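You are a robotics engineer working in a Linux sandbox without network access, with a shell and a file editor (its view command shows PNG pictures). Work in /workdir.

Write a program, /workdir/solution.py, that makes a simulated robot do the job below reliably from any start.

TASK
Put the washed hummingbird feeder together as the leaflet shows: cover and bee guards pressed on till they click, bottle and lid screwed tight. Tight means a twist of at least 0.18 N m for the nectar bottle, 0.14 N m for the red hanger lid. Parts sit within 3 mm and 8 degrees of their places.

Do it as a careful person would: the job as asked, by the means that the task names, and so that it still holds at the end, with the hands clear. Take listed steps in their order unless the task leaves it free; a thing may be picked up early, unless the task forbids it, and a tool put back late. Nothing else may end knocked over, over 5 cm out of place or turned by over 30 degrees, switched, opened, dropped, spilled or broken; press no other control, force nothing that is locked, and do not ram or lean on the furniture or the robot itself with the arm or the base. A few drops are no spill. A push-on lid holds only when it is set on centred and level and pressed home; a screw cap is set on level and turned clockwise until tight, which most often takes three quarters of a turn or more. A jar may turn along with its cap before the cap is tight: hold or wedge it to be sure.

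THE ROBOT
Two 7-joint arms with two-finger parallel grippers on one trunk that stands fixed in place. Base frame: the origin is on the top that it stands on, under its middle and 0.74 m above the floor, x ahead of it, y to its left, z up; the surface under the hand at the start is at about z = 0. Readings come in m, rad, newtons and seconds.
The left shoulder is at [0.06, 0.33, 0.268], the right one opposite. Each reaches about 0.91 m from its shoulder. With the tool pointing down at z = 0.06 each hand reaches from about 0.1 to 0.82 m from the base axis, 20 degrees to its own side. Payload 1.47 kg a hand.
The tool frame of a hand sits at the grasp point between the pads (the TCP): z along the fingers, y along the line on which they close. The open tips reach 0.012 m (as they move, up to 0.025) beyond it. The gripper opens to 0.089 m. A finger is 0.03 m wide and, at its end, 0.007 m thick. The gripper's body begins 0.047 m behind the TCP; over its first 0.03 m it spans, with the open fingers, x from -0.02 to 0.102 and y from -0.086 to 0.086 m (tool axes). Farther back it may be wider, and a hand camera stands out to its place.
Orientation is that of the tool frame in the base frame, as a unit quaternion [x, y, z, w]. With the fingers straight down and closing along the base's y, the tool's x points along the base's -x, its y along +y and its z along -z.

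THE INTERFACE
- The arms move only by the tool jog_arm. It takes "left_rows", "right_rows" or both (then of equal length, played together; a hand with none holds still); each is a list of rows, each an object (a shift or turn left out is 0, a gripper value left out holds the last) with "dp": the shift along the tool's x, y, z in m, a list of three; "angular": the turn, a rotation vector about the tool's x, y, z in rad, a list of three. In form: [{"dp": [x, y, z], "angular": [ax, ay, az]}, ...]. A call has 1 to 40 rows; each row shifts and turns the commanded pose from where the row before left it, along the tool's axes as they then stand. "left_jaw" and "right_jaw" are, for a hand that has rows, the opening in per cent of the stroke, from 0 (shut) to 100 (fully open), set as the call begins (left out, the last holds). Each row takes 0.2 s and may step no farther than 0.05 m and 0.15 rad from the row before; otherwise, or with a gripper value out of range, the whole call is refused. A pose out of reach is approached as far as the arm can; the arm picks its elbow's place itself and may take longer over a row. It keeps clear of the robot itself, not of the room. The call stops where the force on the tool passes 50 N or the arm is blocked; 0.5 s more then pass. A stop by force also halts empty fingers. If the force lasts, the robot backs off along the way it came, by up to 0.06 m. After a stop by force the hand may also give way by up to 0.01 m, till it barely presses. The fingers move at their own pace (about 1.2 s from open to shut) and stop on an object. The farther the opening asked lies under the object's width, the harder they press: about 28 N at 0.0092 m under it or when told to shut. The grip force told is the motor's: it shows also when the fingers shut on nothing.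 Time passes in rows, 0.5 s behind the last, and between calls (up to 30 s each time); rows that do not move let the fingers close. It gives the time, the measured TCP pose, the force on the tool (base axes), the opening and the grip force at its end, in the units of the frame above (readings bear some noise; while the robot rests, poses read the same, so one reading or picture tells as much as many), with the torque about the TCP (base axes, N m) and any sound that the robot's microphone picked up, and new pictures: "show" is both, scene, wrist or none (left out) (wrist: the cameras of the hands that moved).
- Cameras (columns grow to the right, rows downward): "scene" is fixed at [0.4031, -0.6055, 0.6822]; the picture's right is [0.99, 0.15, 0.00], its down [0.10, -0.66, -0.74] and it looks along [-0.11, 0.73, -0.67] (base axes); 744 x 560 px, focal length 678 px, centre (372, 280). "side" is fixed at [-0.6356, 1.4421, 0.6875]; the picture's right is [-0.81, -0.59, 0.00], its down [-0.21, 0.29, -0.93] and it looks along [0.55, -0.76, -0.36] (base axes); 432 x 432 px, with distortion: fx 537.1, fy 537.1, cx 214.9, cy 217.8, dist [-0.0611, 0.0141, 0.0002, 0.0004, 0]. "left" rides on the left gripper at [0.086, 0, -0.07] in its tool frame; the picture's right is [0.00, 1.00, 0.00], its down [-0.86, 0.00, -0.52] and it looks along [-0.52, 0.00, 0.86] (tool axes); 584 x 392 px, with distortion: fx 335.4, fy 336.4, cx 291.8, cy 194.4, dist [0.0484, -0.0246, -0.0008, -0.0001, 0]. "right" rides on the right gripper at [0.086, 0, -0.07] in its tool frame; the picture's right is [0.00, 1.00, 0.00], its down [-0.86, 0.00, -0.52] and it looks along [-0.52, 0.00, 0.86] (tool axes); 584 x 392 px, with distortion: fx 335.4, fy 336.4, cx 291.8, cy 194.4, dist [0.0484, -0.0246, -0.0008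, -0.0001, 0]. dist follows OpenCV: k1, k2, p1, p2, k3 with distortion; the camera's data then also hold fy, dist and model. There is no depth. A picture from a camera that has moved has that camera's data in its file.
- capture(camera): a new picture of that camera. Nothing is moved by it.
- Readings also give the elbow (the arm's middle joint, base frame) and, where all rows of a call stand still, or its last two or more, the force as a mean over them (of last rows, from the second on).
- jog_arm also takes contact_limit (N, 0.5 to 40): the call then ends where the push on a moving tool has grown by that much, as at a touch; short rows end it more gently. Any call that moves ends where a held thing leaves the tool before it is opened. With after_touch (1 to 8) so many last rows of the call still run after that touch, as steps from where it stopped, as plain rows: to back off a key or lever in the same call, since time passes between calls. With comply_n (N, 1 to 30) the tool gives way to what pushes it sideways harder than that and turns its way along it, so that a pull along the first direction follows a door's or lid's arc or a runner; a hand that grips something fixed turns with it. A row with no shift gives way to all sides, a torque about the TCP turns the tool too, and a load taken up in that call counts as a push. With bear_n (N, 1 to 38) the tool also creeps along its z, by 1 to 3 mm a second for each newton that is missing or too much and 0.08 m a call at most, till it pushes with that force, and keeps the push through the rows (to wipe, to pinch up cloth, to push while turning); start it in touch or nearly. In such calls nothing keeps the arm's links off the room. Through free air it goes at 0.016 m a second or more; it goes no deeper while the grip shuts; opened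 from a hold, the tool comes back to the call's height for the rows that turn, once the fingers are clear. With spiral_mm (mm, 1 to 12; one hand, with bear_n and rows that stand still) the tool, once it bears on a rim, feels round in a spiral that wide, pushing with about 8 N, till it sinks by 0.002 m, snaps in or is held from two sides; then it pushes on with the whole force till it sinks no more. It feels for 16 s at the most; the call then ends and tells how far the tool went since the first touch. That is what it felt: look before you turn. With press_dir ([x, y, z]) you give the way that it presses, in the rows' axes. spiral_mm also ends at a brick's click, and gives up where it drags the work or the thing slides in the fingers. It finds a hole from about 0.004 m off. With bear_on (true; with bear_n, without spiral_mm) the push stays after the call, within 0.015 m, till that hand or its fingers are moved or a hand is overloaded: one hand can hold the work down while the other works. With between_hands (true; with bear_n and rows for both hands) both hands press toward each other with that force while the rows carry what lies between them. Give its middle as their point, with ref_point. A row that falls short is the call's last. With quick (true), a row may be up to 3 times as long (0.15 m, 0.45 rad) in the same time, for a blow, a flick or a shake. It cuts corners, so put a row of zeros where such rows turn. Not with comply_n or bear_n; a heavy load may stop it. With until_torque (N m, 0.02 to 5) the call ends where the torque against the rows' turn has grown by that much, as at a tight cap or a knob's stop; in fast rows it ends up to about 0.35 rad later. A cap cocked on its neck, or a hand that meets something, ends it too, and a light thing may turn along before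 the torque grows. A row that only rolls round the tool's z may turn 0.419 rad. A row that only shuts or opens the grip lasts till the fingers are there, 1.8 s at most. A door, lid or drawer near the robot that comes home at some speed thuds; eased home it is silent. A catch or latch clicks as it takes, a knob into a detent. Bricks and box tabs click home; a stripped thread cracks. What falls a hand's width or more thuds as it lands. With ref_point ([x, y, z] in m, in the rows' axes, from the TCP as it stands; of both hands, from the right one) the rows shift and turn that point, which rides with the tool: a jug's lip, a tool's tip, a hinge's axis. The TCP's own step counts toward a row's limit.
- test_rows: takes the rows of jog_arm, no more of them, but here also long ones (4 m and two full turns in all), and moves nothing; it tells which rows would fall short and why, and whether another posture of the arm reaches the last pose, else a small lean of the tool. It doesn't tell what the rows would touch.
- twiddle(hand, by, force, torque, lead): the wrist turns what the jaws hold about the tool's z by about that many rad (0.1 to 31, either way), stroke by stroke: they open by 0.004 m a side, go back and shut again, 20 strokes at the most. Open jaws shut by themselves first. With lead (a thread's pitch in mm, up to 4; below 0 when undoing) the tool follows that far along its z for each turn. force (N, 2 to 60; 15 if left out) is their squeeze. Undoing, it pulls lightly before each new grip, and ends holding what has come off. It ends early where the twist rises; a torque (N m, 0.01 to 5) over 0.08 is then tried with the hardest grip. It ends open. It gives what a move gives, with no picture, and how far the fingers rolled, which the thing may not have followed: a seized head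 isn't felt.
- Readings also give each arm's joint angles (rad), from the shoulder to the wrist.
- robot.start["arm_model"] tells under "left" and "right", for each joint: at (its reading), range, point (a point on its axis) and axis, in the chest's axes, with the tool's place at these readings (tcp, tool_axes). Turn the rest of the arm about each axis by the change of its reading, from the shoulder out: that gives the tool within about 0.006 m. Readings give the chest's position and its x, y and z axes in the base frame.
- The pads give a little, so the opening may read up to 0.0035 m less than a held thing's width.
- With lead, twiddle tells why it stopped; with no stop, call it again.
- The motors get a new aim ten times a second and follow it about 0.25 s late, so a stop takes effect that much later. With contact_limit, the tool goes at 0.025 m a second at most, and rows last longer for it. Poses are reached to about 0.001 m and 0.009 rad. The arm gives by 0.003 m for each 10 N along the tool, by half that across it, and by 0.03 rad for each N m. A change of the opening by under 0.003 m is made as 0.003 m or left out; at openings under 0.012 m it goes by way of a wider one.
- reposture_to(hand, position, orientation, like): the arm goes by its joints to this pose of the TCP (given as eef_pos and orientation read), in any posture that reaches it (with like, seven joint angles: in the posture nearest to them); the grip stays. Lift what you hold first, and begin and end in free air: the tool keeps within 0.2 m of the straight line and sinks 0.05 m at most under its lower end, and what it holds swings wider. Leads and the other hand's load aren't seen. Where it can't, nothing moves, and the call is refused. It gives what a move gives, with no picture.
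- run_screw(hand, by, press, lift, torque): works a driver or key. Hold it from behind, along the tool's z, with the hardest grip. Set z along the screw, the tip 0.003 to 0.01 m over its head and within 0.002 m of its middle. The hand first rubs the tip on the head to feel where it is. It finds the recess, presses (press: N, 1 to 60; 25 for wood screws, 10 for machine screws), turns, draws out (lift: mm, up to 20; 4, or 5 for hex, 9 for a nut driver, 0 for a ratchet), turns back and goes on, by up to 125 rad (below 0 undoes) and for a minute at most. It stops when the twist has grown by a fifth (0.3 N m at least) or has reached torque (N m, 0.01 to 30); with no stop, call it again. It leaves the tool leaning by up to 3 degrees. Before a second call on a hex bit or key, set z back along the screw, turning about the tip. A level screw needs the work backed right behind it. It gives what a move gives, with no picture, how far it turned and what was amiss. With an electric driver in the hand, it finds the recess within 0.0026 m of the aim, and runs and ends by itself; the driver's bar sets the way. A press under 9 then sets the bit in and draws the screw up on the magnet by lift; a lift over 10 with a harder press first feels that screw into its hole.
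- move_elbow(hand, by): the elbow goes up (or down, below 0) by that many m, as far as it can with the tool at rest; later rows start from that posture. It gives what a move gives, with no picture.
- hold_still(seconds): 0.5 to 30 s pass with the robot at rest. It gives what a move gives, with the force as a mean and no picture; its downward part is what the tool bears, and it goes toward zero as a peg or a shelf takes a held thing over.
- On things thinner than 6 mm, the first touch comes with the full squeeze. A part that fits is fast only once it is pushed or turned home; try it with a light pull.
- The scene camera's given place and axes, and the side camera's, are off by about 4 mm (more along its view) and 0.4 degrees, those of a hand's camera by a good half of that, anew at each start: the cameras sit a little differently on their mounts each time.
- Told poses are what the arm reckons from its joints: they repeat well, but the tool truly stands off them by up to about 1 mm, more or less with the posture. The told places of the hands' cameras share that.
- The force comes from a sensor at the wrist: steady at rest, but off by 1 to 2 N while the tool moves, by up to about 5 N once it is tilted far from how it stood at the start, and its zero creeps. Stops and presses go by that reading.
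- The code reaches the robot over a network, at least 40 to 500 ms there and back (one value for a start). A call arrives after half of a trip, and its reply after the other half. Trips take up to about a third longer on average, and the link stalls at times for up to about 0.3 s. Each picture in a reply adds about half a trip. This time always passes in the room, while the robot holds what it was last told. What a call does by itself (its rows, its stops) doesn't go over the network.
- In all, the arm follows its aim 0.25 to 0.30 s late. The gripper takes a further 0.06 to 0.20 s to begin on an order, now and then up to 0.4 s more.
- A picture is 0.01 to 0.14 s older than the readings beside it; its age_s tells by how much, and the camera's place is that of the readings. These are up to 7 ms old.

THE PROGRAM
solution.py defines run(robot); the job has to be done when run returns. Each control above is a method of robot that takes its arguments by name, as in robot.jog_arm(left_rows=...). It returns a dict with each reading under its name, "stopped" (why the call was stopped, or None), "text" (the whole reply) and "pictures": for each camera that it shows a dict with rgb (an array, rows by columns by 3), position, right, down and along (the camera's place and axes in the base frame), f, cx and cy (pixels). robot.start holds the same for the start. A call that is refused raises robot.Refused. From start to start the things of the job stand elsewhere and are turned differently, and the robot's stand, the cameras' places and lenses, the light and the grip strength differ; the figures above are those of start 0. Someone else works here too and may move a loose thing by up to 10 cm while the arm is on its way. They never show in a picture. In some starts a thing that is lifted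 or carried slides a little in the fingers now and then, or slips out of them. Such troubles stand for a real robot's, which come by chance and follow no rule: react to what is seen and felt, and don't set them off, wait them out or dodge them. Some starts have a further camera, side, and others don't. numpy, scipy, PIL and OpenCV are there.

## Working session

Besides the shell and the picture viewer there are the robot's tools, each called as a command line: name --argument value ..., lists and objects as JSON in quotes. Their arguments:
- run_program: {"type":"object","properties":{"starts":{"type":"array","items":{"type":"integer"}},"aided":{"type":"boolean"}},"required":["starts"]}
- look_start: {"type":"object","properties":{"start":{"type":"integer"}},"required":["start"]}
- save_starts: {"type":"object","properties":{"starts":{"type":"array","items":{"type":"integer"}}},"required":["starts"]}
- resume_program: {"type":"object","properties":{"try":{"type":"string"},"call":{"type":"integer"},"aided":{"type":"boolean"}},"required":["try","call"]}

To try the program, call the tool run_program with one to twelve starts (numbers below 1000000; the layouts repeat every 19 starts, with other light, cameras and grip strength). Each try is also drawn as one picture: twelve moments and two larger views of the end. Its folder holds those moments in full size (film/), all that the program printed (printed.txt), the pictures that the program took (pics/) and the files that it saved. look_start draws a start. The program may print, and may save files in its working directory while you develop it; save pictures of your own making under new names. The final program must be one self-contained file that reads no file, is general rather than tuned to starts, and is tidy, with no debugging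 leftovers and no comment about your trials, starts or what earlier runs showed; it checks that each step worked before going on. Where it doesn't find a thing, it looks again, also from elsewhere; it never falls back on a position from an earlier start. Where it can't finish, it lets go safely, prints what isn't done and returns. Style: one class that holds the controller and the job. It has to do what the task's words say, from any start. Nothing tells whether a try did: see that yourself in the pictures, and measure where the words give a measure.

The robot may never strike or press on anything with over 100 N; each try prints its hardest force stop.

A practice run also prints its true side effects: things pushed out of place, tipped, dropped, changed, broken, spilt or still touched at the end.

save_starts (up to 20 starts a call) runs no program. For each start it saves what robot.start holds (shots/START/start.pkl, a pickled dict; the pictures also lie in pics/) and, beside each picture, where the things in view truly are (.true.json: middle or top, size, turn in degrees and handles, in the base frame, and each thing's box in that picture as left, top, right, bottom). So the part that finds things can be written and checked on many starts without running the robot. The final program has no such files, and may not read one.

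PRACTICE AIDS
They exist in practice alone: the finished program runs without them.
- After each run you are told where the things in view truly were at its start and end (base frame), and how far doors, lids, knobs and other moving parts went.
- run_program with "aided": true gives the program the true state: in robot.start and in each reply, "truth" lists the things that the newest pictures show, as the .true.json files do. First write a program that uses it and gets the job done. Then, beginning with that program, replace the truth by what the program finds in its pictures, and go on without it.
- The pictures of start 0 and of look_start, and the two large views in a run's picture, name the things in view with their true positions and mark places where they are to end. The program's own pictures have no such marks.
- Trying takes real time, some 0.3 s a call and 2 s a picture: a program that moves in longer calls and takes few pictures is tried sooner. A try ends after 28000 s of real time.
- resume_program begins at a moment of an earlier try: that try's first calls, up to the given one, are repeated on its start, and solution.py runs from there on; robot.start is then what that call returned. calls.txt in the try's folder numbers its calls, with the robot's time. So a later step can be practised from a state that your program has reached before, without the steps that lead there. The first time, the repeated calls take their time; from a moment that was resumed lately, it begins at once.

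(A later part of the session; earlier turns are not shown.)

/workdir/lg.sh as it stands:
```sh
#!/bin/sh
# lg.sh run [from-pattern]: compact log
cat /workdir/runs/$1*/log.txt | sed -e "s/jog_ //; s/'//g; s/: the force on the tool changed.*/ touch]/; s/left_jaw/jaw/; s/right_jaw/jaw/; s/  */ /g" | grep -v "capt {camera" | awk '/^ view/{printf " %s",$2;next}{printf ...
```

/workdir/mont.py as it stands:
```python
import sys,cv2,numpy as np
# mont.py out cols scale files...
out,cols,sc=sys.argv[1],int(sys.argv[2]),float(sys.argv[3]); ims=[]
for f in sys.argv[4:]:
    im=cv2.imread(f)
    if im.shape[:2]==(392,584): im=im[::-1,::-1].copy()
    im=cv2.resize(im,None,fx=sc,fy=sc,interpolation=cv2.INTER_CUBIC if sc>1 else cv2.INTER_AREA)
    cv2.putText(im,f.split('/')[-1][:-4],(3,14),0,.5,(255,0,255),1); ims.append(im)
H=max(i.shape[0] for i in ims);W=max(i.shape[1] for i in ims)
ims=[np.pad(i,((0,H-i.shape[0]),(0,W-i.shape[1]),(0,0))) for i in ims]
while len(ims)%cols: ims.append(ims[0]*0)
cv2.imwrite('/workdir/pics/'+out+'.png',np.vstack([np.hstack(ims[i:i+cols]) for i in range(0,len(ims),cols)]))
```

```bash
cd /workdir; W=260 ./lg.sh 019_start8 | head -70
```

```text
 v001 v002 v003 v004
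1 t8 repo l [321.3 221.4 355.8] yaw-22 z[ 26.5 -10.9] F[0.1, -0.2, -0.2] T[0.02, 0.01, 0.02] gap88.8/0.1 q[ 0.39 -1.14 0.01 2.66 0.01 1.09 -0. ] 
2 t10 l [321.4 221.5 355.8] yaw-22 z[ 26.4 -10.7] F[0.3, -0.2, -0.1] T[0.01, 0.03, 0.02] gap88.8/0.1  v005 v006
4 t15 repo l [123.3 90.9 356. ] yaw-75 z[ 7.5 -27.8] F[-0.2, 0.0, 0.2] T[0.01, -0.03, 0.03] gap88.8/0.2 q[ 1.28 -1.3 0.02 2.7 0.02 1.21 -0.02] 
5 t16 l [123.7 90.8 356.1] yaw-75 z[ 7.5 -27.8] F[-0.2, 0.1, 0.1] T[-0.01, -0.03, 0.02] gap88.8/0.0  v007 v008
7 t22 repo l [296.3 240.5 355.8] yaw-20 z[ 26.9 -10. ] F[0.1, -0.4, -0.1] T[0.04, 0.01, 0.03] gap88.8/0.2 q[ 0.34 -1.27 0.01 2.7 0.02 1.19 -0.01] 
8 t24 repo l [274.4 472.8 355.7] yaw34 z[23.8 16. ] F[0.7, -0.3, -0.3] T[0.05, 0.07, 0.06] gap88.8/0.1 q[-0.58 -1.25 -0. 2.69 -0.01 1.18 0.02] 
9 t25 l [274.6 472.5 355.8] yaw34 z[23.9 16.1] F[0.7, -0.3, -0.4] T[0.07, 0.06, 0.06] gap88.8/0.1  v009
 FORGET seal [229.4 419.1 0. ] r[0. 0. 0.]
leaflet [695.1 202. 0. ] r[ -0. -0. -92.1] (array([ 1., -0., 0.]), np.float64(0.8009137903363394))
 survey trust0.94 blur6 cover [318.3 87.8 0. ] r[0. 0. 0.] true-own [-2.3 2.2 0. ] yaw -119.0 tilt 0
 survey trust0.90 blur6 lid [144.9 -24.7 0. ] r[0. 0. 0.] true-own [-0.9 2.7 0. ] yaw -30.0 tilt 0
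 survey trust0.88 blur6 perch [200.8 487.2 0. ] r[0. 0. 0.] true-own [-1.8 -2.2 -1. ] yaw -100.0 tilt 0
 survey trust0.83 blur6 basin [361.6 252.4 0. ] r[0. 0. 0.] true-own [-1.6 -2.4 0. ] yaw -90.0 tilt 0
 survey trust0.92 blur4 bottle [361.9 -75.2 28. ] r[69.7 57.4 14.8] true-own [-0.1 0. -0. ] yaw 168.0 tilt 90
 survey trust0.95 blur6 flower [417.8 363.4 0. ] r[0. 0. 5.9] true-own [-1.8 -2.4 0. ] yaw 168.0 tilt 0
 survey trust0.95 blur6 flower [451.3 554.7 0. ] r[0. 0. 7.7] true-own [-2.3 -2.7 0. ] yaw 27.0 tilt 0
 survey trust0.95 blur6 flower [404.3 475.1 0. ] r[ 0. 0. -15.4] true-own [-2.3 -2.1 0. ] yaw -70.0 tilt 0
 survey trust0.94 blur6 flower [253.9 291.9 0. ] r[ 0. 0. 22.3] true-own [-1.9 -2.9 0. ] yaw -174.0 tilt 0
 survey trust0.94 blur6 guard [132.6 89.2 0. ] r[0. 0. 0.] true-own [-1.6 1.8 0. ] yaw 93.0 tilt 0
 survey trust0.95 blur7 guard [497.8 250.2 0. ] r[0. 0. 0.] true-own [-1.8 -1.2 0. ] yaw 145.0 tilt 0
 survey trust0.95 blur6 guard [474.9 304. 0. ] r[0. 0. 0.] true-own [-1.9 -1. 0. ] yaw -84.0 tilt 0
 survey trust0.94 blur6 seal [298.4 -96.4 0. ] r[0. 0. 0.] true-own [-1.4 2.4 0. ] yaw 36.0 tilt 0
 survey trust0.95 blur5 guard [522.6 33.7 0. ] r[0. 0. 0.] true-own [-0.6 0.3 0. ] yaw 37.0 tilt 0
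10 t29 repo r [362.5 197.2 130.6] yaw-180 z[0. 0.] F[-0.1, -0.1, 0.0] T[0.02, -0.01, 0.0] gap88.8/0.1 q[ 1.04 0.56 0.01 1.56 -0.01 1.02 -2.09] 
11 t32 r [360.7 198.6 129.3] yaw-180 z[-0. -0.1] F[-0.1, 0.1, 0.0] T[-0.01, -0.01, 0.0] gap88.8/0.1  v010
 measure basin [359.9 250.1 0. ] r[0. 0. 0.] true-own [ 0.1 -0.1 0. ] yaw -90.0 tilt 0
12 t34 {jaw: 24.75} r [360.1 195.4 129.6] yaw-180 z[0.1 0.1] F[0.0, 0.1, 0.1] T[-0.01, 0.0, 0.0] gap22.1/0.0 
13 t37 r [359.5 195.4 81.4] yaw-180 z[ 0.1 -0. ] F[-0.2, -0.1, 0.1] T[0.01, -0.03, 0.0] gap22.1/0.1  v011
14 t38 r [359.7 195.6 79.5] yaw-180 z[ 0.1 -0. ] F[0.0, 0.1, 0.1] T[-0.01, 0.01, -0.01] gap22.1/0.0 
15 t41 {contact_limit: 6} r [359.7 195.4 39.2] yaw-180 z[0. 0.] F[-0.1, -0.1, 0.1] T[0.01, -0.01, 0.0] gap22.1/0.1 
16 t43 {jaw: 0.0} r [359.5 195.6 39.3] yaw-180 z[-0.3 0.2] F[-0.3, -0.3, 0.2] T[-0.02, -0.02, 0.0] gap5.3/26.4 
17 t44 r [359.5 195.7 39.3] yaw-180 z[-0.3 0.3] F[-0.4, -0.2, 0.0] T[-0.03, -0.03, 0.01] gap5.3/26.4  v012
## basin: the fingers did not get hold of the basin
18 t46 {jaw: 19.46} r [359.5 195.7 39.2] yaw-180 z[-0.3 0.2] F[-0.1, -0.1, 0.0] T[0.02, -0.01, -0.01] gap16.8/0.0 
19 t47 r [359.5 196. 99.3] yaw-180 z[-0.3 0.3] F[0.0, -0.1, -0.2] T[0.0, -0.01, -0.01] gap16.8/0.0 
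20 t49 {jaw: 100.0} r [359.6 196.2 99.2] yaw-180 z[-0.3 0.3] F[0.0, -0.1, 0.0] T[0.0, 0.01, -0.01] gap88.8/0.0 
21 t51 r [359.8 195.5 130.1] yaw-180 z[-0.2 -0.3] F[-0.2, -0.1, 0.1] T[0.01, -0.02, -0.01] gap88.8/0.1  v013
 measure basin [359.5 248.9 0. ] r[0. 0. 0.] true-own [-0.5 0.1 0. ] yaw -90.0 tilt 0
22 t54 {jaw: 24.75} r [359.4 194.6 129.8] yaw-180 z[0.1 0.1] F[-0.1, 0.0, 0.0] T[-0.01, -0.02, 0.0] gap22.4/0.1 
23 t56 r [359.6 194.2 81.4] yaw-180 z[0.2 0.1] F[0.0, 0.0, 0.0] T[-0.01, -0.01, -0.01] gap22.4/0.0  v014
24 t58 r [359.2 193.9 79.6] yaw-180 z[-0.2 -0.2] F[-0.2, 0.0, -0.1] T[0.0, -0.03, 0.0] gap22.4/0.1 
25 t59 r [359.5 194.3 78.5] yaw-180 z[0.2 0.1] F[-0.1, 0.0, 0.1] T[-0.02, -0.02, 0.0] gap22.4/0.1 
26 t60 r [359. 194.8 76.1] yaw-180 z[-0.2 -0.2] F[-0.1, -0.2, 0.1] T[0.03, -0.01, 0.0] gap22.4/0.0 
27 t62 r [358.3 194. 74.7] yaw-180 z[0.2 0.2] F[-0.3, 0.0, -0.1] T[-0.01, -0.04, -0.01] gap22.4/0.0 
28 t63 r [359.8 194.2 73.6] yaw-180 z[-0.2 -0.2] F[-0.4, 0.0, 0.3] T[0.0, -0.05, -0.01] gap22.4/0.2 
29 t66 {contact_limit: 6} r [359.2 194.1 39.5] yaw-180 z[0. 0.1] F[-0.2, 0.0, 0.2] T[0.0, -0.03, 0.0] gap22.4/0.0 
30 t68 {jaw: 0.0} r [359.2 194.2 39.5] yaw-180 z[0.1 0.1] F[-0.3, 0.2, 0.2] T[-0.01, -0.03, 0.0] gap5.3/27.1 
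31 t69 r [359.2 194.1 39.5] yaw-180 z[0.1 0.1] F[-0.3, 0.2, 0.2] T[-0.02, -0.03, 0.0] gap5.3/26.9  v015
## basin: the fingers did not get hold of the basin
32 t71 {jaw: 19.46} r [359.2 194.1 39.5] yaw-180 z[0.1 0.1] F[-0.1, 0.0, 0.2] T[-0.01, 0.0, 0.0] gap16.8/0.0 
33 t72 r [358.3 193.7 99.6] yaw-180 z[0.1 0.2] F[-0.1, -0.2, -0.1] T[0.02, -0.02, -0.01] gap16.8/0.1 
34 t74 {jaw: 100.0} r [358.2 193.8 99.2] yaw-180 z[0. 0.1] F[-0.1, -0.2, 0.0] T[0.02, -0.01, -0.02] gap88.8/0.0 
35 t76 r [359.5 194.5 130.1] yaw-180 z[0. 0.1] F[-0.1, -0.1, 0.0] T[0.01, -0.01, -0.01] gap88.8/0.2  v016
 measure basin [359.6 247.4 0. ] r[0. 0. 0.] true-own [0.4 0.6 0. ] yaw -90.0 tilt 0
36 t79 {jaw: 24.75} r [359.8 193. 129.8] yaw-180 z[0.1 0.2] F[-0.1, 0.2, 0.0] T[-0.03, -0.01, -0.01] gap22.1/0.1 
37 t81 r [359.3 192.8 81.9] yaw-180 z[ 0.3 -0.3] F[0.0, -0.2, 0.3] T[0.03, -0.01, -0.01] gap22.1/0.1  v017
38 t83 r [359.3 193.1 79.8] yaw-180 z[-0.1 -0. ] F[-0.2, 0.0, 0.2] T[0.0, -0.03, -0.02] gap22.1/0.1 
39 t86 {contact_limit: 6} r [359.3 193. 40.3] yaw-180 z[-0.1 -0. ] F[-0.1, 0.0, 0.2] T[0.0, -0.01, -0.01] gap22.1/0.0 
40 t88 {jaw: 0.0} r [359.3 193. 40.4] yaw-180 z[-0.1 -0. ] F[0.0, 0.1, 0.2] T[0.01, 0.01, -0.02] gap5.3/27.1 
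41 t89 r [359.3 193. 40.4] yaw-180 z[-0.1 -0. ] F[0.1, 0.0, 0.2] T[0.02, 0.02, -0.01] gap5.3/26.6  v018
## basin: the fingers did not get hold of the basin
42 t90 {jaw: 19.46} r [359.3 193. 40.4] yaw-180 z[-0.1 -0. ] F[0.0, 0.0, 0.2] T[0.0, 0.0, -0.01] gap16.8/0.0 
43 t92 r [359.5 192.6 100. ] yaw-180 z[-0.1 -0. ] F[0.0, 0.0, -0.2] T[-0.01, 0.0, -0.01] gap16.8/0.2 
44 t94 {jaw: 100.0} r [359.4 192.7 99.7] yaw-180 z[-0.1 -0. ] F[-0.1, 0.0, 0.0] T[-0.01, 0.0, -0.01] gap88.8/0.1 
45 t96 r [359.4 193. 129.8] yaw-180 z[-0.1 -0. ] F[-0.1, -0.1, -0.1] T[0.02, -0.01, -0.01] gap88.8/0.1  v019
 measure basin [359.3 246.4 0. ] r[0. 0. 0.] true-own [-0.3 -0.4 0. ] yaw -90.0 tilt 0
46 t99 {jaw: 24.75} r [359.4 192.9 129.6] yaw-180 z[-0.1 0. ] F[0.1, -0.1, 0.0] T[0.02, 0.02, -0.01] gap21.5/0.1 
47 t101 r [359.4 191.8 81.9] yaw-180 z[-0.1 0. ] F[-0.1, -0.1, 0.0] T[0.01, -0.01, -0.01] gap21.5/0.1  v020
48 t102 r [359.6 191.7 80. ] yaw-180 z[-0.1 -0. ] F[-0.1, -0.1, 0.0] T[0.01, -0.01, -0.01] gap21.5/0.1 
```

```bash
cd /workdir; W=240 ./lg.sh 019_start7 | head -90
```

```text
 v001 v002 v003 v004
1 t7 repo l [490.3 399.8 290.7] yaw-94 z[0. 1.3] F[0.4, -0.2, 0.1] T[0.02, 0.06, 0.0] gap88.7/0.1 q[-0.14 -0.15 -0. 2.02 -0.02 1.26 -1.78] 
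2 t10 repo l [225.4 615.3 300. ] yaw-8 z[-0.1 0. ] F[0.2, 0.0, -0.2] T[0.0, 0.03, -0.01] gap88.7/0.1 q[-1.04 -0.51 0. 2.31 0. 1.34 -1.19] 
3 t14 repo r [327.6 -90.5 355.9] yaw42 z[21.4 19.2] F[0.4, 0.0, 0.0] T[0.02, 0.02, 0.03] gap88.7/0.1 q[ 0.71 -0.83 0.01 2.55 0.02 0.9 -0.02] 
4 t15 r [327.5 -90.3 356. ] yaw42 z[21.5 19.1] F[0.3, -0.1, 0.1] T[0.02, 0.02, 0.04] gap88.7/0.1  v005
 FORGET basin [216.3 87.5 0. ] r[0. 0. 0.]
 FORGET flower [205.1 144.3 0. ] r[ 0. 0. 41.2]
 FORGET flower [167.5 28.3 0. ] r[ 0. 0. 41.4] v006
6 t21 repo r [ 298.8 -348.2 355.4] yaw-4 z[28.7 -2. ] F[0.1, 0.1, -0.7] T[0.01, -0.06, 0.02] gap88.7/0.0 q[-0.07 -1.33 -0. 2.71 0. 1.24 -0. ] 
7 t22 r [ 299.1 -347.8 355.6] yaw-4 z[28.7 -2.1] F[0.0, 0.0, -0.7] T[0.02, -0.07, 0.02] gap88.7/0.2  v007
leaflet [ 720.7 -120.2 0. ] r[ 0. 0. -85.4] (array([ 1., -0., 0.]), np.float64(0.8329137903363393))
 survey trust0.94 blur4 cover [ 467. -254.1 0. ] r[0. 0. 0.] true-own [2. 1.1 0. ] yaw -81.0 tilt 0
 survey trust0.94 blur6 lid [ 314.1 -399.4 0. ] r[0. 0. 0.] true-own [-0.1 -0.6 0. ] yaw 116.0 tilt 0
 survey trust0.94 blur4 bottle [450.4 -98.3 28. ] r[-89.8 -6.2 6.2] true-own [ 1.3 -0.2 -0. ] yaw -78.0 tilt 90
 survey trust0.96 blur4 flower [549. -7.2 0. ] r[ 0. 0. 10.4] true-own [ 1. -0.8 0. ] yaw -43.0 tilt 0
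 survey trust0.94 blur6 flower [ 225.9 -220.9 0. ] r[0. 0. 3.] true-own [ 0.1 -0.1 0. ] yaw 93.0 tilt 0
 survey trust0.96 blur4 flower [433.2 150.9 0. ] r[ 0. 0. -24.3] true-own [0.8 0.1 0. ] yaw 137.0 tilt 0
 survey trust0.95 blur6 guard [ 495.6 -505.5 0. ] r[0. 0. 0.] true-own [-0.6 -0.5 0. ] yaw 161.0 tilt 0
 survey trust0.94 blur6 guard [ 316.2 -212.9 0. ] r[0. 0. 0.] true-own [-0.2 -1.1 0. ] yaw -11.0 tilt 0
 survey trust0.95 blur7 guard [ 570. -132.7 0. ] r[0. 0. 0.] true-own [ 0. -0.3 0. ] yaw -172.0 tilt 0
 survey trust0.95 blur6 guard [ 543.9 -358.5 0. ] r[0. 0. 0.] true-own [ 0.1 -0.5 0. ] yaw 38.0 tilt 0
 survey trust0.25 blur30 guard [ 250. 1020.5 0. ] r[0. 0. 0.] true-own [ 320. -1153.5 0. ] yaw -172.0 tilt 0
 survey trust0.87 blur6 seal [ 326.4 -541.3 0. ] r[0. 0. 0.] true-own [-1.4 -0.7 0. ] yaw 83.0 tilt 0
 survey trust0.33 blur21 seal [256.6 196.5 0. ] r[0. 0. 0.] true-own [ 68.4 -738.5 0. ] yaw 83.0 tilt 0
 survey trust0.96 blur4 flower [508.3 96.3 0. ] r[ 0. 0. -35.] true-own [ 0.7 -0.3 0. ] yaw -161.0 tilt 0
 survey trust0.86 blur6 perch [219.5 143.5 0. ] r[0. 0. 0.] true-own [ 0.5 -0.5 -1. ] yaw -158.0 tilt 0
 survey trust0.86 blur6 basin [295.2 -92.7 0. ] r[0. 0. 0.] true-own [-0.2 -0.3 0. ] yaw 129.0 tilt 0
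 survey trust0.41 blur19 basin [216.7 87.6 0. ] r[0. 0. 0.] true-own [ 78.3 -180.6 0. ] yaw 129.0 tilt 0
 survey trust0.55 blur20 flower [204.7 143.9 0. ] r[ 0. 0. 33.9] true-own [229.3 7.1 0. ] yaw 137.0 tilt 0
 survey trust0.57 blur19 flower [163. 30.4 0. ] r[ 0. 0. 15.2] true-own [ 63. -251.4 0. ] yaw 93.0 tilt 0
8 t26 repo l [ 61.2 789.5 413.7] yaw39 z[0.1 0. ] F[0.5, -0.1, 0.2] T[0.02, 0.08, 0.0] gap88.7/0.1 q[-1.48 -0.02 -0.09 1.53 0. 1.63 -0.89] 
9 t28 repo l [-214.5 806.2 450. ] yaw86 z[0.3 0.1] F[0.6, 0.2, -0.1] T[-0.03, 0.09, 0.0] gap88.7/0.1 q[-2.07 0.47 -0.04 0.75 0.03 1.92 -0.61] 
10 t31 repo r [ 386.5 -100.1 331.4] yaw6 z[12.3 8.5] F[0.0, -0.2, -0.1] T[0.03, 0.0, 0.01] gap88.7/0.1 q[ 0.59 -0.48 0.02 2.28 0.01 1.08 0.51] 
11 t33 repo r [204.5 198.6 131.8] yaw15 z[-0.1 -0.1] F[0.0, 0.3, 0.1] T[-0.03, 0.02, 0.0] gap88.7/0.1 q[ 1.28 0.36 0.03 1.86 -0.01 0.93 1.04] 
12 t35 r [204.3 199.9 132. ] yaw15 z[-0.1 0.1] F[0.1, 0.2, -0.1] T[-0.04, 0.02, 0.01] gap88.7/0.1  v008
 FORGET seal [256.6 196.5 0. ] r[0. 0. 0.]
 FORGET flower [204.7 143.9 0. ] r[ 0. 0. 33.9]
 measure perch [220. 142. 0.] r[0. 0. 0.] true-own [ 0. 1. -1.] yaw -158.0 tilt 0
13 t38 {jaw: 22.5} r [205.3 197.3 131.9] yaw15 z[ 0.3 -0.2] F[-0.1, 0.3, 0.1] T[-0.04, 0.0, 0.01] gap20.5/0.0 
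14 t40 r [204.9 198.1 58. ] yaw15 z[-0. 0.3] F[0.2, 0.2, 0.0] T[-0.03, 0.03, 0.01] gap20.5/0.1  v009
15 t42 r [205.1 197.5 55.5] yaw15 z[ 0.2 -0.3] F[0.1, 0.0, -0.3] T[0.0, 0.02, 0.01] gap20.5/0.1 
16 t44 {contact_limit: 6} r [204.8 198.1 32.7] yaw15 z[-0.2 0.3] F[0.0, 0.3, 0.1] T[-0.05, 0.01, 0.01] gap20.5/0.0 
17 t46 {jaw: 0.0} r [204.8 198. 32.7] yaw15 z[-0.2 0.3] F[0.2, 0.4, 0.3] T[-0.06, 0.03, 0.01] gap5.3/26.7 
18 t47 r [204.8 198.1 32.7] yaw15 z[-0.2 0.3] F[0.0, 0.4, 0.0] T[-0.06, 0.0, 0.01] gap5.3/27.1  v010
19 t51 r [205.5 197.8 131.5] yaw15 z[ 0.2 -0.1] F[-0.3, 0.0, 0.0] T[0.0, -0.04, 0.01] gap5.3/26.9  v011
 hold perch [220.7 141.7 98.4] r[-1. 0.1 -0.2] true-own [ 0.3 1.3 -1.4] yaw -158.0 tilt 1
20 t53 repo r [280. -37.5 98.8] yaw15 z[0.1 0.9] F[-0.3, 0.4, -0.1] T[-0.04, -0.02, 0.01] gap5.3/26.6 q[ 0.9 -0.13 0.02 2.6 0.02 0.65 0.64] 
21 t54 r [279.7 -37.4 99.5] yaw15 z[0.5 0.8] F[-0.1, 0.2, -0.1] T[-0.01, 0.0, 0.0] gap5.3/26.0  v012
 hold perch [294.9 -93. 65.4] r[-0.1 -0. -0.5] true-own [ 1.1 1. -1.4] yaw -158.0 tilt 1
 feeder NONE basin [295.2 -92.7 0. ] r[0. 0. 0.] true-own [-0.2 -0.3 0. ] yaw 129.0 tilt 0
22 t58 repo r [ 547.8 -367.2 220.4] yaw-36 z[0.6 0.3] F[0.3, 0.3, -0.4] T[-0.03, 0.04, 0.0] gap5.3/26.9 q[-0.09 0.07 0.01 1.99 0. 1.08 0.55] 
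23 t60 repo r [ 316.4 -818.8 345.7] yaw-87 z[0.4 0.1] F[0.2, 0.1, -0.4] T[-0.03, 0.02, 0.01] gap5.3/27.2 q[-1.1 0.27 0.02 1.36 0. 1.51 0.44] 
24 t63 repo r [-216.2 -805.1 449.7] yaw-139 z[0.1 0.1] F[-0.2, 0.2, -0.3] T[-0.05, -0.03, 0.0] gap5.3/26.6 q[-2.07 0.48 -0.06 0.74 0.03 1.93 0.31] 
25 t65 repo l [198.7 850.6 453.6] yaw50 z[2.6 6.9] F[0.5, 0.0, 0.1] T[0.0, 0.08, 0.02] gap88.7/0.0 q[-1.27 0.21 -0.05 1.16 0.03 1.64 -0.46] 
26 t67 repo l [505.4 582.3 439.3] yaw13 z[13.4 7. ] F[0.6, -0.7, 0.5] T[0.05, 0.06, 0.02] gap88.7/0.0 q[-0.58 -0.06 0.06 1.58 0.01 1.35 -0.3 ] 
27 t70 repo l [516.5 202.7 405.8] yaw-23 z[21. -6.1] F[0.1, -0.4, 0.4] T[0.06, 0.03, 0.02] gap88.7/0.0 q[ 0.28 -0.31 -0. 1.98 0. 1.08 -0.15] 
28 t73 repo l [266.1 -43.4 356.2] yaw-61 z[ 13.6 -25. ] F[-0.2, -0.6, 0.8] T[0.14, 0.01, 0.03] gap88.7/0.1 q[ 1.04 -0.57 0.02 2.39 0.02 0.8 -0.02] 
29 t74 l [266.2 -43.3 356.3] yaw-61 z[ 13.6 -25. ] F[-0.2, -0.7, 0.8] T[0.16, 0.01, 0.03] gap88.7/0.0  v013
 FORGET basin [216.7 87.6 0. ] r[0. 0. 0.]
 FORGET flower [163. 30.4 0. ] r[ 0. 0. 15.2]
30 t78 repo l [432.9 188.3 330.8] yaw-21 z[18.1 -7.1] F[-0.1, -0.3, 0.3] T[0.04, 0.0, 0.01] gap88.7/0.1 q[ 0.34 -0.55 0.02 2.36 0.02 0.98 -0.02] 
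31 t80 repo l [404.6 451.9 311.7] yaw19 z[9.7 3.1] F[0.8, -0.2, 0.2] T[0.02, 0.12, 0.01] gap88.7/0.0 q[-0.34 -0.53 -0. 2.34 0. 1.15 -0. ] 
32 t83 repo l [226.1 615.4 299.7] yaw60 z[ 0.1 -0.1] F[0.1, -0.2, 0.3] T[0.02, 0.03, -0.01] gap88.7/0.0 q[-1.04 -0.51 -0.01 2.31 -0. 1.34 -0. ] 
REFUSED reposture_to it found no way there; nothing moved
## perch ring: it found no way there; nothing moved
33 t85 repo r [ 206.4 -869.2 394.6] yaw-48 z[0.1 0.3] F[-0.1, 0.3, 0.2] T[-0.03, -0.02, 0.01] gap5.3/26.7 q[-1.27 0.37 -0.06 1.08 0.02 1.7 -0.48] 
34 t88 repo r [ 536.5 -602.6 327.8] yaw43 z[-0.4 0.3] F[-0.2, 0.3, -0.1] T[-0.04, 0.0, 0.0] gap5.3/26.7 q[-0.5 0.26 -0.02 1.43 0.01 1.46 -1.27] 
35 t90 repo r [ 556.6 -188.3 256.9] yaw-226 z[-0.6 -0.2] F[-0.2, 0.1, -0.1] T[-0.02, -0.01, 0.01] gap5.3/26.8 q[ 0.27 0.15 0.01 1.78 -0. 1.23 -2.07] 
36 t93 repo r [282.5 79.7 184.5] yaw-134 z[ 0.1 -0.8] F[0.0, 0.3, -0.1] T[-0.07, -0.01, 0.01] gap5.3/26.6 q[ 0.94 0.04 0.14 2.12 -0.02 0.99 -2.85] 
37 t95 repo r [281.7 79.6 134.1] yaw-134 z[ 0.1 -0.8] F[-0.1, 0.0, 0.0] T[-0.01, -0.02, 0.03] gap5.3/26.4 q[ 0.94 0.12 0.14 2.19 -0.04 0.85 -2.83] 
38 t96 r [280.9 79.7 135.1] yaw-134 z[ 0.1 -0.8] F[-0.1, 0.0, -0.1] T[-0.01, -0.02, 0.01] gap5.3/26.5  v014
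 hold perch [239.4 119.9 100.8] r[ -0.2 -0.1 -149.9] true-own [ 0.6 0.1 -1.8] yaw 52.0 tilt 1
39 t98 r [280.9 79.9 53.6] yaw-134 z[-0.1 -1.2] F[-0.1, 0.1, -0.1] T[-0.03, -0.01, 0.01] gap5.3/26.5 
40 t102 {contact_limit: 3} r [281.1 80.1 33.2] yaw-134 z[ 0. -1.] F[0.1, 0.0, 1.4] T[0.06, -0.03, 0.01] gap5.3/27.3 ["stopped in row 13 (right hand) touch]
41 t103 {jaw: 22.5} r [280.8 78.8 32.7] yaw-134 z[ 0. -1.] F[-0.1, 0.2, 0.3] T[-0.02, -0.01, 0.01] gap20.1/0.2 
42 t106 r [281.2 79.4 133.5] yaw-134 z[ 0. -1.2] F[0.1, 0.1, 0.0] T[-0.01, 0.02, 0.01] gap20.1/0.1 
43 t108 {jaw: 100.0} r [281.3 79.4 133.1] yaw-134 z[ 0. -1.2] F[0.0, 0.2, 0.0] T[-0.04, 0.01, 0.01] gap88.7/0.0 
44 t109 r [281.3 79.4 133.1] yaw-134 z[ 0. -1.2] F[0.0, 0.2, -0.1] T[-0.04, 0.01, 0.01] gap88.7/0.0  v015
45 t111 r [280.2 79.5 132.1] yaw-135 z[-0.2 -0.2] F[-0.2, 0.2, 0.1] T[-0.03, -0.02, 0.0] gap88.7/0.0  v016
 measure perch [239.3 118.7 0. ] r[ -0. -0. -149.6] true-own [ 0.7 1.3 -1. ] yaw 53.0 tilt 0
46 t114 {jaw: 22.5} r [279.8 77.7 132.1] yaw-135 z[0. 0.3] F[0.0, 0.1, 0.2] T[-0.01, 0.0, 0.0] gap20.1/0.0 
47 t116 r [280.6 77.7 57.7] yaw-135 z[0. 0.3] F[-0.1, 0.0, 0.2] T[-0.02, 0.0, 0.01] gap20.1/0.1  v017
48 t118 r [279.9 78.3 55.7] yaw-135 z[-0.2 -0.2] F[0.0, 0.3, 0.0] T[-0.04, 0.0, 0.01] gap20.1/0.1 
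49 t120 {contact_limit: 6} r [280.3 78.8 32. ] yaw-135 z[ 0.4 -0.3] F[-0.2, 0.2, 0.2] T[-0.04, -0.02, 0.01] gap20.1/0.0 
50 t122 {jaw: 0.0} r [280.3 78.8 32. ] yaw-135 z[ 0.4 -0.3] F[-0.2, 0.3, 0.2] T[-0.06, 0.0, 0.01] gap5.3/26.2 
51 t124 r [280.3 78.8 32. ] yaw-135 z[ 0.4 -0.3] F[-0.2, 0.2, 0.0] T[-0.04, -0.02, 0.01] gap5.3/26.2  v018
52 t127 r [280.8 77.3 131.8] yaw-135 z[-0.2 0.3] F[-0.1, 0.0, -0.1] T[-0.02, -0.03, 0.02] gap5.3/27.5  v019
 hold perch [239.5 118.4 99.9] r[ -0.5 1.8 -149.2] true-own [ 0.5 -0.4 -1.9] yaw 53.0 tilt 1
53 t131 repo r [311.8 -8.3 143.3] yaw47 z[-1.9 5. ] F[0.1, 0.1, -0.2] T[-0.01, 0.03, 0.01] gap5.3/26.8 q[ 0.32 -0.13 0.55 2.44 0.22 0.78 -0.1 ] 
54 t135 repo r [ 335.4 -134.8 98.1] yaw-135 z[ 0.4 -1. ] F[-0.1, -0.1, -0.2] T[0.0, -0.02, 0.01] gap5.3/26.0 q[-0.34 -0.38 1. 2.67 0.45 0.74 2.65] 
```

```bash
cd /workdir; python3 mont.py a 2 1.3 runs/019_start7/v012.png runs/019_start7/v011.png runs/019_start7/v009.png runs/019_start8/v012.png; W=240 ./lg.sh 019_start3 | sed -n '50,110p'
```

```text
31 t63 {jaw: 100.0} l [311.8 472.7 131.7] yaw45 z[ 0.1 -0.2] F[0.4, 0.3, 0.2] T[-0.03, 0.06, -0.01] gap88.9/0.0 
32 t65 l [311.8 472.6 131.7] yaw45 z[-0.2 0.2] F[0.4, 0.3, 0.2] T[-0.04, 0.06, -0.01] gap88.9/0.2  v016
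 measure perch [270.2 513.5 0. ] r[0. 0. 0.] true-own [-0.2 -0.5 -1. ] yaw 36.0 tilt 0
33 t67 {jaw: 22.5} l [311.1 471.9 132.3] yaw45 z[ 0. -0.1] F[0.4, 0.4, 0.1] T[-0.05, 0.06, -0.01] gap19.6/0.0 
34 t69 l [310.6 472.8 57.9] yaw45 z[ 0. -0.1] F[0.5, 0.4, 0.2] T[-0.05, 0.08, 0.0] gap19.6/0.0  v017
35 t70 l [310.9 472.9 56. ] yaw45 z[-0.2 0.3] F[0.4, 0.5, 0.2] T[-0.07, 0.07, -0.01] gap19.6/0.0 
36 t73 {contact_limit: 6} l [311. 473.2 32.2] yaw45 z[0.4 0.2] F[0.5, 0.5, 0.1] T[-0.06, 0.08, 0.0] gap19.6/0.0 
37 t74 {jaw: 0.0} l [311. 473.2 32.2] yaw45 z[0.4 0.2] F[0.5, 0.4, 0.1] T[-0.07, 0.08, 0.0] gap5.3/26.1 
38 t76 l [311. 473.2 32.2] yaw45 z[0.4 0.2] F[0.5, 0.4, 0.2] T[-0.05, 0.08, 0.0] gap5.3/26.1  v018
39 t79 l [310.7 472.7 131.7] yaw45 z[-0. -0.3] F[0.5, 0.4, -0.2] T[-0.07, 0.06, 0.0] gap5.3/26.6  v019
 hold perch [269.3 513.5 99.1] r[-0.2 1. -1.3] true-own [ 0.7 -0.5 -2.1] yaw 35.0 tilt 1
40 t80 repo l [475.5 247. 98.4] yaw46 z[ 0.8 -0. ] F[0.3, 0.6, -0.2] T[-0.1, 0.04, -0.01] gap5.3/26.4 q[ 0.09 0.05 0.1 2.4 -0.01 0.68 1.01] 
41 t82 l [474.5 248.1 98.4] yaw46 z[1.2 0.3] F[0.4, 0.5, -0.1] T[-0.08, 0.04, 0.0] gap5.3/26.8  v020
 hold perch [432.8 288.2 65. ] r[ 0.1 -0.2 -0.1] true-own [ 0.2 -1.2 -3. ] yaw 37.0 tilt 1
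 feeder NONE basin [433.2 287.7 0. ] r[0. 0. 0.] true-own [ 1.8 -0.7 0. ] yaw 84.0 tilt 0
42 t85 repo l [502.2 611.8 213.9] yaw81 z[1. 0.2] F[0.4, 0.4, -0.1] T[-0.06, 0.05, -0.01] gap5.3/27.0 q[-0.59 0.18 0.02 1.87 0. 1.08 0.84] 
43 t87 repo l [191.4 881.3 339.7] yaw-245 z[0.5 0.1] F[0.4, 0.5, -0.2] T[-0.05, 0.06, -0.01] gap5.3/25.9 q[-1.33 0.32 -0.02 1.3 0.01 1.51 0.67] 
44 t89 repo l [-214.4 806.5 450.7] yaw-211 z[-0. 0.4] F[0.5, 0.6, 0.2] T[-0.06, 0.06, -0.01] gap5.3/26.4 q[-2.07 0.46 -0.05 0.76 0.02 1.92 0.5 ] 
45 t93 repo r [404.6 254.4 355.3] yaw59 z[14.5 24.5] F[0.1, 0.2, 0.1] T[-0.03, 0.0, 0.0] gap88.9/0.0 q[ 1.02 0.31 0.03 1.48 -0.01 0.83 0.01] 
46 t94 r [404.6 254.2 355.6] yaw60 z[14.5 24.5] F[0.0, 0.1, 0.3] T[-0.02, -0.01, -0.01] gap88.9/0.0  v021
47 t97 repo r [ 595.9 -140.1 352.7] yaw20 z[18.5 6.3] F[-0.1, 0.1, 0.7] T[-0.02, 0.03, -0.01] gap88.9/0.0 q[ 0.36 0.03 -0.02 1.76 -0. 1. -0. ] 
48 t99 repo r [ 483.7 -484.4 333.9] yaw-20 z[ 9. -3.7] F[0.2, 0.2, 0.3] T[-0.02, 0.03, 0.0] gap88.9/0.0 q[-0.35 -0.23 -0. 2.03 -0.01 1.18 0.01] 
49 t102 repo r [ 225.1 -615.1 299.9] yaw-60 z[0.1 0.1] F[-0.1, 0.2, 0.1] T[-0.02, -0.03, 0.01] gap88.9/0.1 q[-1.04 -0.51 -0. 2.31 0. 1.34 0. ] 
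50 t103 repo l [150.6 883.4 340.8] yaw-209 z[-0.1 -0.1] F[0.8, 0.8, -0.1] T[-0.07, 0.1, 0.0] gap4.9/26.1 q[-1.38 0.31 -0.04 1.33 0.01 1.51 1.22] 
51 t105 repo l [444.8 666.2 215.7] yaw-209 z[-0.4 0.2] F[0.5, 0.5, -0.3] T[-0.06, 0.06, -0.01] gap4.9/26.8 q[-0.78 0.15 0.07 1.9 -0.02 1.1 1.94] 
52 t107 repo l [461.1 337.9 98. ] yaw-208 z[-0.5 0.7] F[0.3, 0.3, -0.3] T[-0.04, 0.05, -0.01] gap4.9/26.5 q[-0.24 -0.01 0.22 2.46 -0.02 0.7 2.65] 
53 t108 l [461.5 339.2 98.9] yaw-209 z[-0.1 1.1] F[0.4, 0.6, -0.3] T[-0.06, 0.06, -0.01] gap4.9/26.4  v022
 hold perch [433.7 289. 65.2] r[ -0. -0.9 104.4] true-own [ 0.3 0. -3.2] yaw 142.0 tilt 1
 feeder NONE basin [433.2 287.7 0. ] r[0. 0. 0.] true-own [ 1.8 -0.7 0. ] yaw 84.0 tilt 0
54 t111 repo l [322.6 806.7 279.9] yaw-186 z[ 0.7 -0.6] F[0.3, 0.4, -0.7] T[-0.04, 0.04, -0.01] gap4.9/25.9 q[-1.12 0.23 0.05 1.6 0. 1.31 1.97] 
55 t113 repo l [-215.7 805.6 450. ] yaw-164 z[-0.2 -0.1] F[0.7, 0.6, -0.1] T[-0.07, 0.09, -0.01] gap4.9/26.9 q[-2.06 0.47 -0.08 0.74 0.03 1.93 1.3 ] 
56 t115 repo r [ 481.9 -485.4 333.3] yaw-20 z[ 9.3 -3.2] F[-0.4, 0.1, 0.0] T[-0.01, -0.08, 0.0] gap88.9/0.1 q[-0.34 -0.24 -0.01 2.04 0. 1.17 -0. ] 
57 t117 repo r [ 595.8 -139.7 352.1] yaw20 z[18.5 6.4] F[0.0, 0.1, 0.3] T[-0.02, 0.0, -0.01] gap88.9/0.1 q[ 0.21 0.03 0.14 1.77 -0.01 1. 0.01] 
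58 t120 repo r [405.2 253. 356.3] yaw59 z[14.5 24.6] F[-0.2, -0.1, 0.2] T[0.0, -0.03, -0.01] gap88.9/0.1 q[ 1.01 0.3 0.04 1.49 -0.01 0.83 0.01] 
59 t122 r [404.6 253.8 356.2] yaw59 z[14.5 24.6] F[-0.2, -0.2, -0.1] T[0.04, -0.04, 0.0] gap88.9/0.1  v023
60 t125 repo r [ 595.4 -139.2 352.1] yaw19 z[18.5 6.3] F[-0.3, -0.1, 0.0] T[0.02, -0.04, 0.0] gap88.9/0.0 q[ 0.36 0.03 -0.02 1.76 -0.01 1. 0.01] 
61 t126 repo r [ 482.3 -486.3 333.1] yaw-21 z[ 9.3 -3.8] F[0.4, 0.6, -0.2] T[-0.07, 0.05, -0.02] gap88.9/0.1 q[-0.34 -0.24 -0.01 2.04 -0.01 1.16 0.01] 
62 t129 repo r [ 226. -615.8 299.8] yaw-60 z[ 0.1 -0.1] F[-0.1, -0.1, 0.2] T[0.03, -0.03, -0.01] gap88.9/0.1 q[-1.04 -0.51 -0. 2.31 -0. 1.34 0.01] 
63 t132 repo l [143.1 873.9 345.2] yaw77 z[ 0.4 -0.5] F[0.7, 0.5, -0.3] T[-0.07, 0.09, -0.01] gap4.9/26.8 q[-1.36 0.27 -0.08 1.36 0.03 1.52 -0.1 ] 
64 t134 repo l [420.6 652.8 219.6] yaw-43 z[ 0.1 -0.8] F[0.4, 0.5, -0.2] T[-0.09, 0.07, -0.01] gap4.9/26.6 q[-0.76 0.06 0.02 1.99 0.01 1.1 -1.49] 
65 t137 repo l [416.3 342.9 98.2] yaw-163 z[-0.5 -0.1] F[0.9, 0.8, -0.2] T[-0.1, 0.12, -0.01] gap4.9/26.4 q[-0.09 -0.15 0.06 2.62 0.01 0.68 -2.9 ] 
66 t139 l [416.6 343.7 97.9] yaw-163 z[-0.9 -0.4] F[0.5, 0.8, -0.2] T[-0.1, 0.09, 0.0] gap4.9/26.2  v024
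 hold perch [433.1 288.2 64.7] r[ 0.4 -0. 150.2] true-own [-0.1 -0.2 -3.7] yaw -173.0 tilt 1
 feeder NONE basin [433.2 287.7 0. ] r[0. 0. 0.] true-own [ 1.8 -0.7 0. ] yaw 84.0 tilt 0
67 t141 repo l [423.9 648.8 220.3] yaw-97 z[ 0.1 -1.1] F[0.4, 1.0, 0.3] T[-0.13, 0.1, 0.0] gap4.9/27.2 q[-0.71 0.06 -0.02 1.98 0.02 1.1 -2.42] 
68 t144 repo l [150.9 871.4 345.4] yaw-30 z[ 0.5 -0.4] F[0.5, 0.7, 0.1] T[-0.12, 0.09, -0.01] gap4.9/26.3 q[-1.39 0.26 -0.02 1.37 0.02 1.51 -1.94] 
69 t145 repo l [-214.5 805.6 450.7] yaw37 z[-0.2 0.2] F[0.6, 0.9, -0.1] T[-0.14, 0.07, -0.01] gap4.9/27.0 q[-2.08 0.46 -0.03 0.77 0.01 1.92 -1.46] 
70 t148 repo r [ 482.7 -485.6 334.2] yaw-20 z[ 9.6 -3.6] F[0.1, 0.3, -0.1] T[-0.03, 0.01, 0.0] gap88.9/0.0 q[-0.34 -0.24 -0.01 2.04 -0. 1.17 0.01] 
71 t150 repo r [ 596.1 -139.3 352.4] yaw19 z[18.5 6.5] F[0.0, 0.1, 0.1] T[-0.02, -0.01, -0.01] gap88.9/0.1 q[ 0.24 0.03 0.1 1.76 -0. 1. 0.01] 
72 t152 repo r [404. 254. 355.8] yaw60 z[14.7 24.5] F[-0.6, 0.3, -0.2] T[-0.01, -0.08, -0.03] gap88.9/0.1 q[ 1.02 0.3 0.02 1.49 -0.02 0.83 0.01] 
73 t154 r [404.3 253.8 355.9] yaw59 z[14.7 24.5] F[-0.1, -0.2, 0.1] T[0.02, -0.01, 0.0] gap88.9/0.0  v025
74 t157 repo r [ 595.8 -139.7 352.1] yaw20 z[18.5 6.3] F[0.2, -0.2, 0.3] T[0.01, 0.03, 0.0] gap88.9/0.0 q[ 0.38 0.03 -0.04 1.76 -0. 1. -0. ] 
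75 t158 repo r [ 481.7 -486.3 333.2] yaw-20 z[ 9. -3.6] F[0.1, 0.1, 0.4] T[-0.01, 0.02, -0.01] gap88.9/0.0 q[-0.34 -0.24 -0.01 2.03 -0.01 1.18 0. ] 
76 t161 repo r [ 226.7 -615.8 299.8] yaw-60 z[-0.2 -0.1] F[0.2, -0.2, 0.0] T[0.04, 0.01, 0.01] gap88.9/0.2 q[-1.04 -0.51 0. 2.31 -0. 1.34 0.01] 
77 t163 repo l [197.1 877. 339.5] yaw36 z[-0.3 0.1] F[0.6, 0.8, 0.1] T[-0.12, 0.08, 0.0] gap4.9/27.0 q[-1.3 0.31 -0.02 1.32 0. 1.5 -0.71] 
78 t165 repo l [500.4 601.5 214.2] yaw34 z[-0.2 0.5] F[0.6, 0.9, 0.0] T[-0.14, 0.09, 0.0] gap4.9/26.8 q[-0.56 0.17 0.02 1.88 -0.01 1.09 0.04] 
79 t167 repo l [464.4 238.4 98.3] yaw32 z[0.3 0.6] F[0.7, 0.9, 0.2] T[-0.15, 0.09, 0.0] gap4.9/26.1 q[ 0.11 0.03 0.12 2.43 -0.02 0.69 0.8 ] 
80 t170 l [462.2 237.7 97.8] yaw32 z[0.3 0.6] F[0.5, 0.8, 0.1] T[-0.12, 0.07, -0.01] gap4.9/26.1  v026
 hold perch [431.7 287.3 64.9] r[ 0.2 0.3 -14.9] true-own [ 0.3 -0.3 -1.9] yaw 22.0 tilt 0
 feeder NONE basin [433.2 287.7 0. ] r[0. 0. 0.] true-own [ 1.8 -0.7 0. ] yaw 84.0 tilt 0
81 t172 repo l [500.9 602.2 215. ] yaw69 z[ 0.3 -0.1] F[0.7, 0.6, 0.0] T[-0.1, 0.09, 0.0] gap4.9/26.7 q[-0.6 0.17 0.05 1.87 -0. 1.1 0.65] 
```

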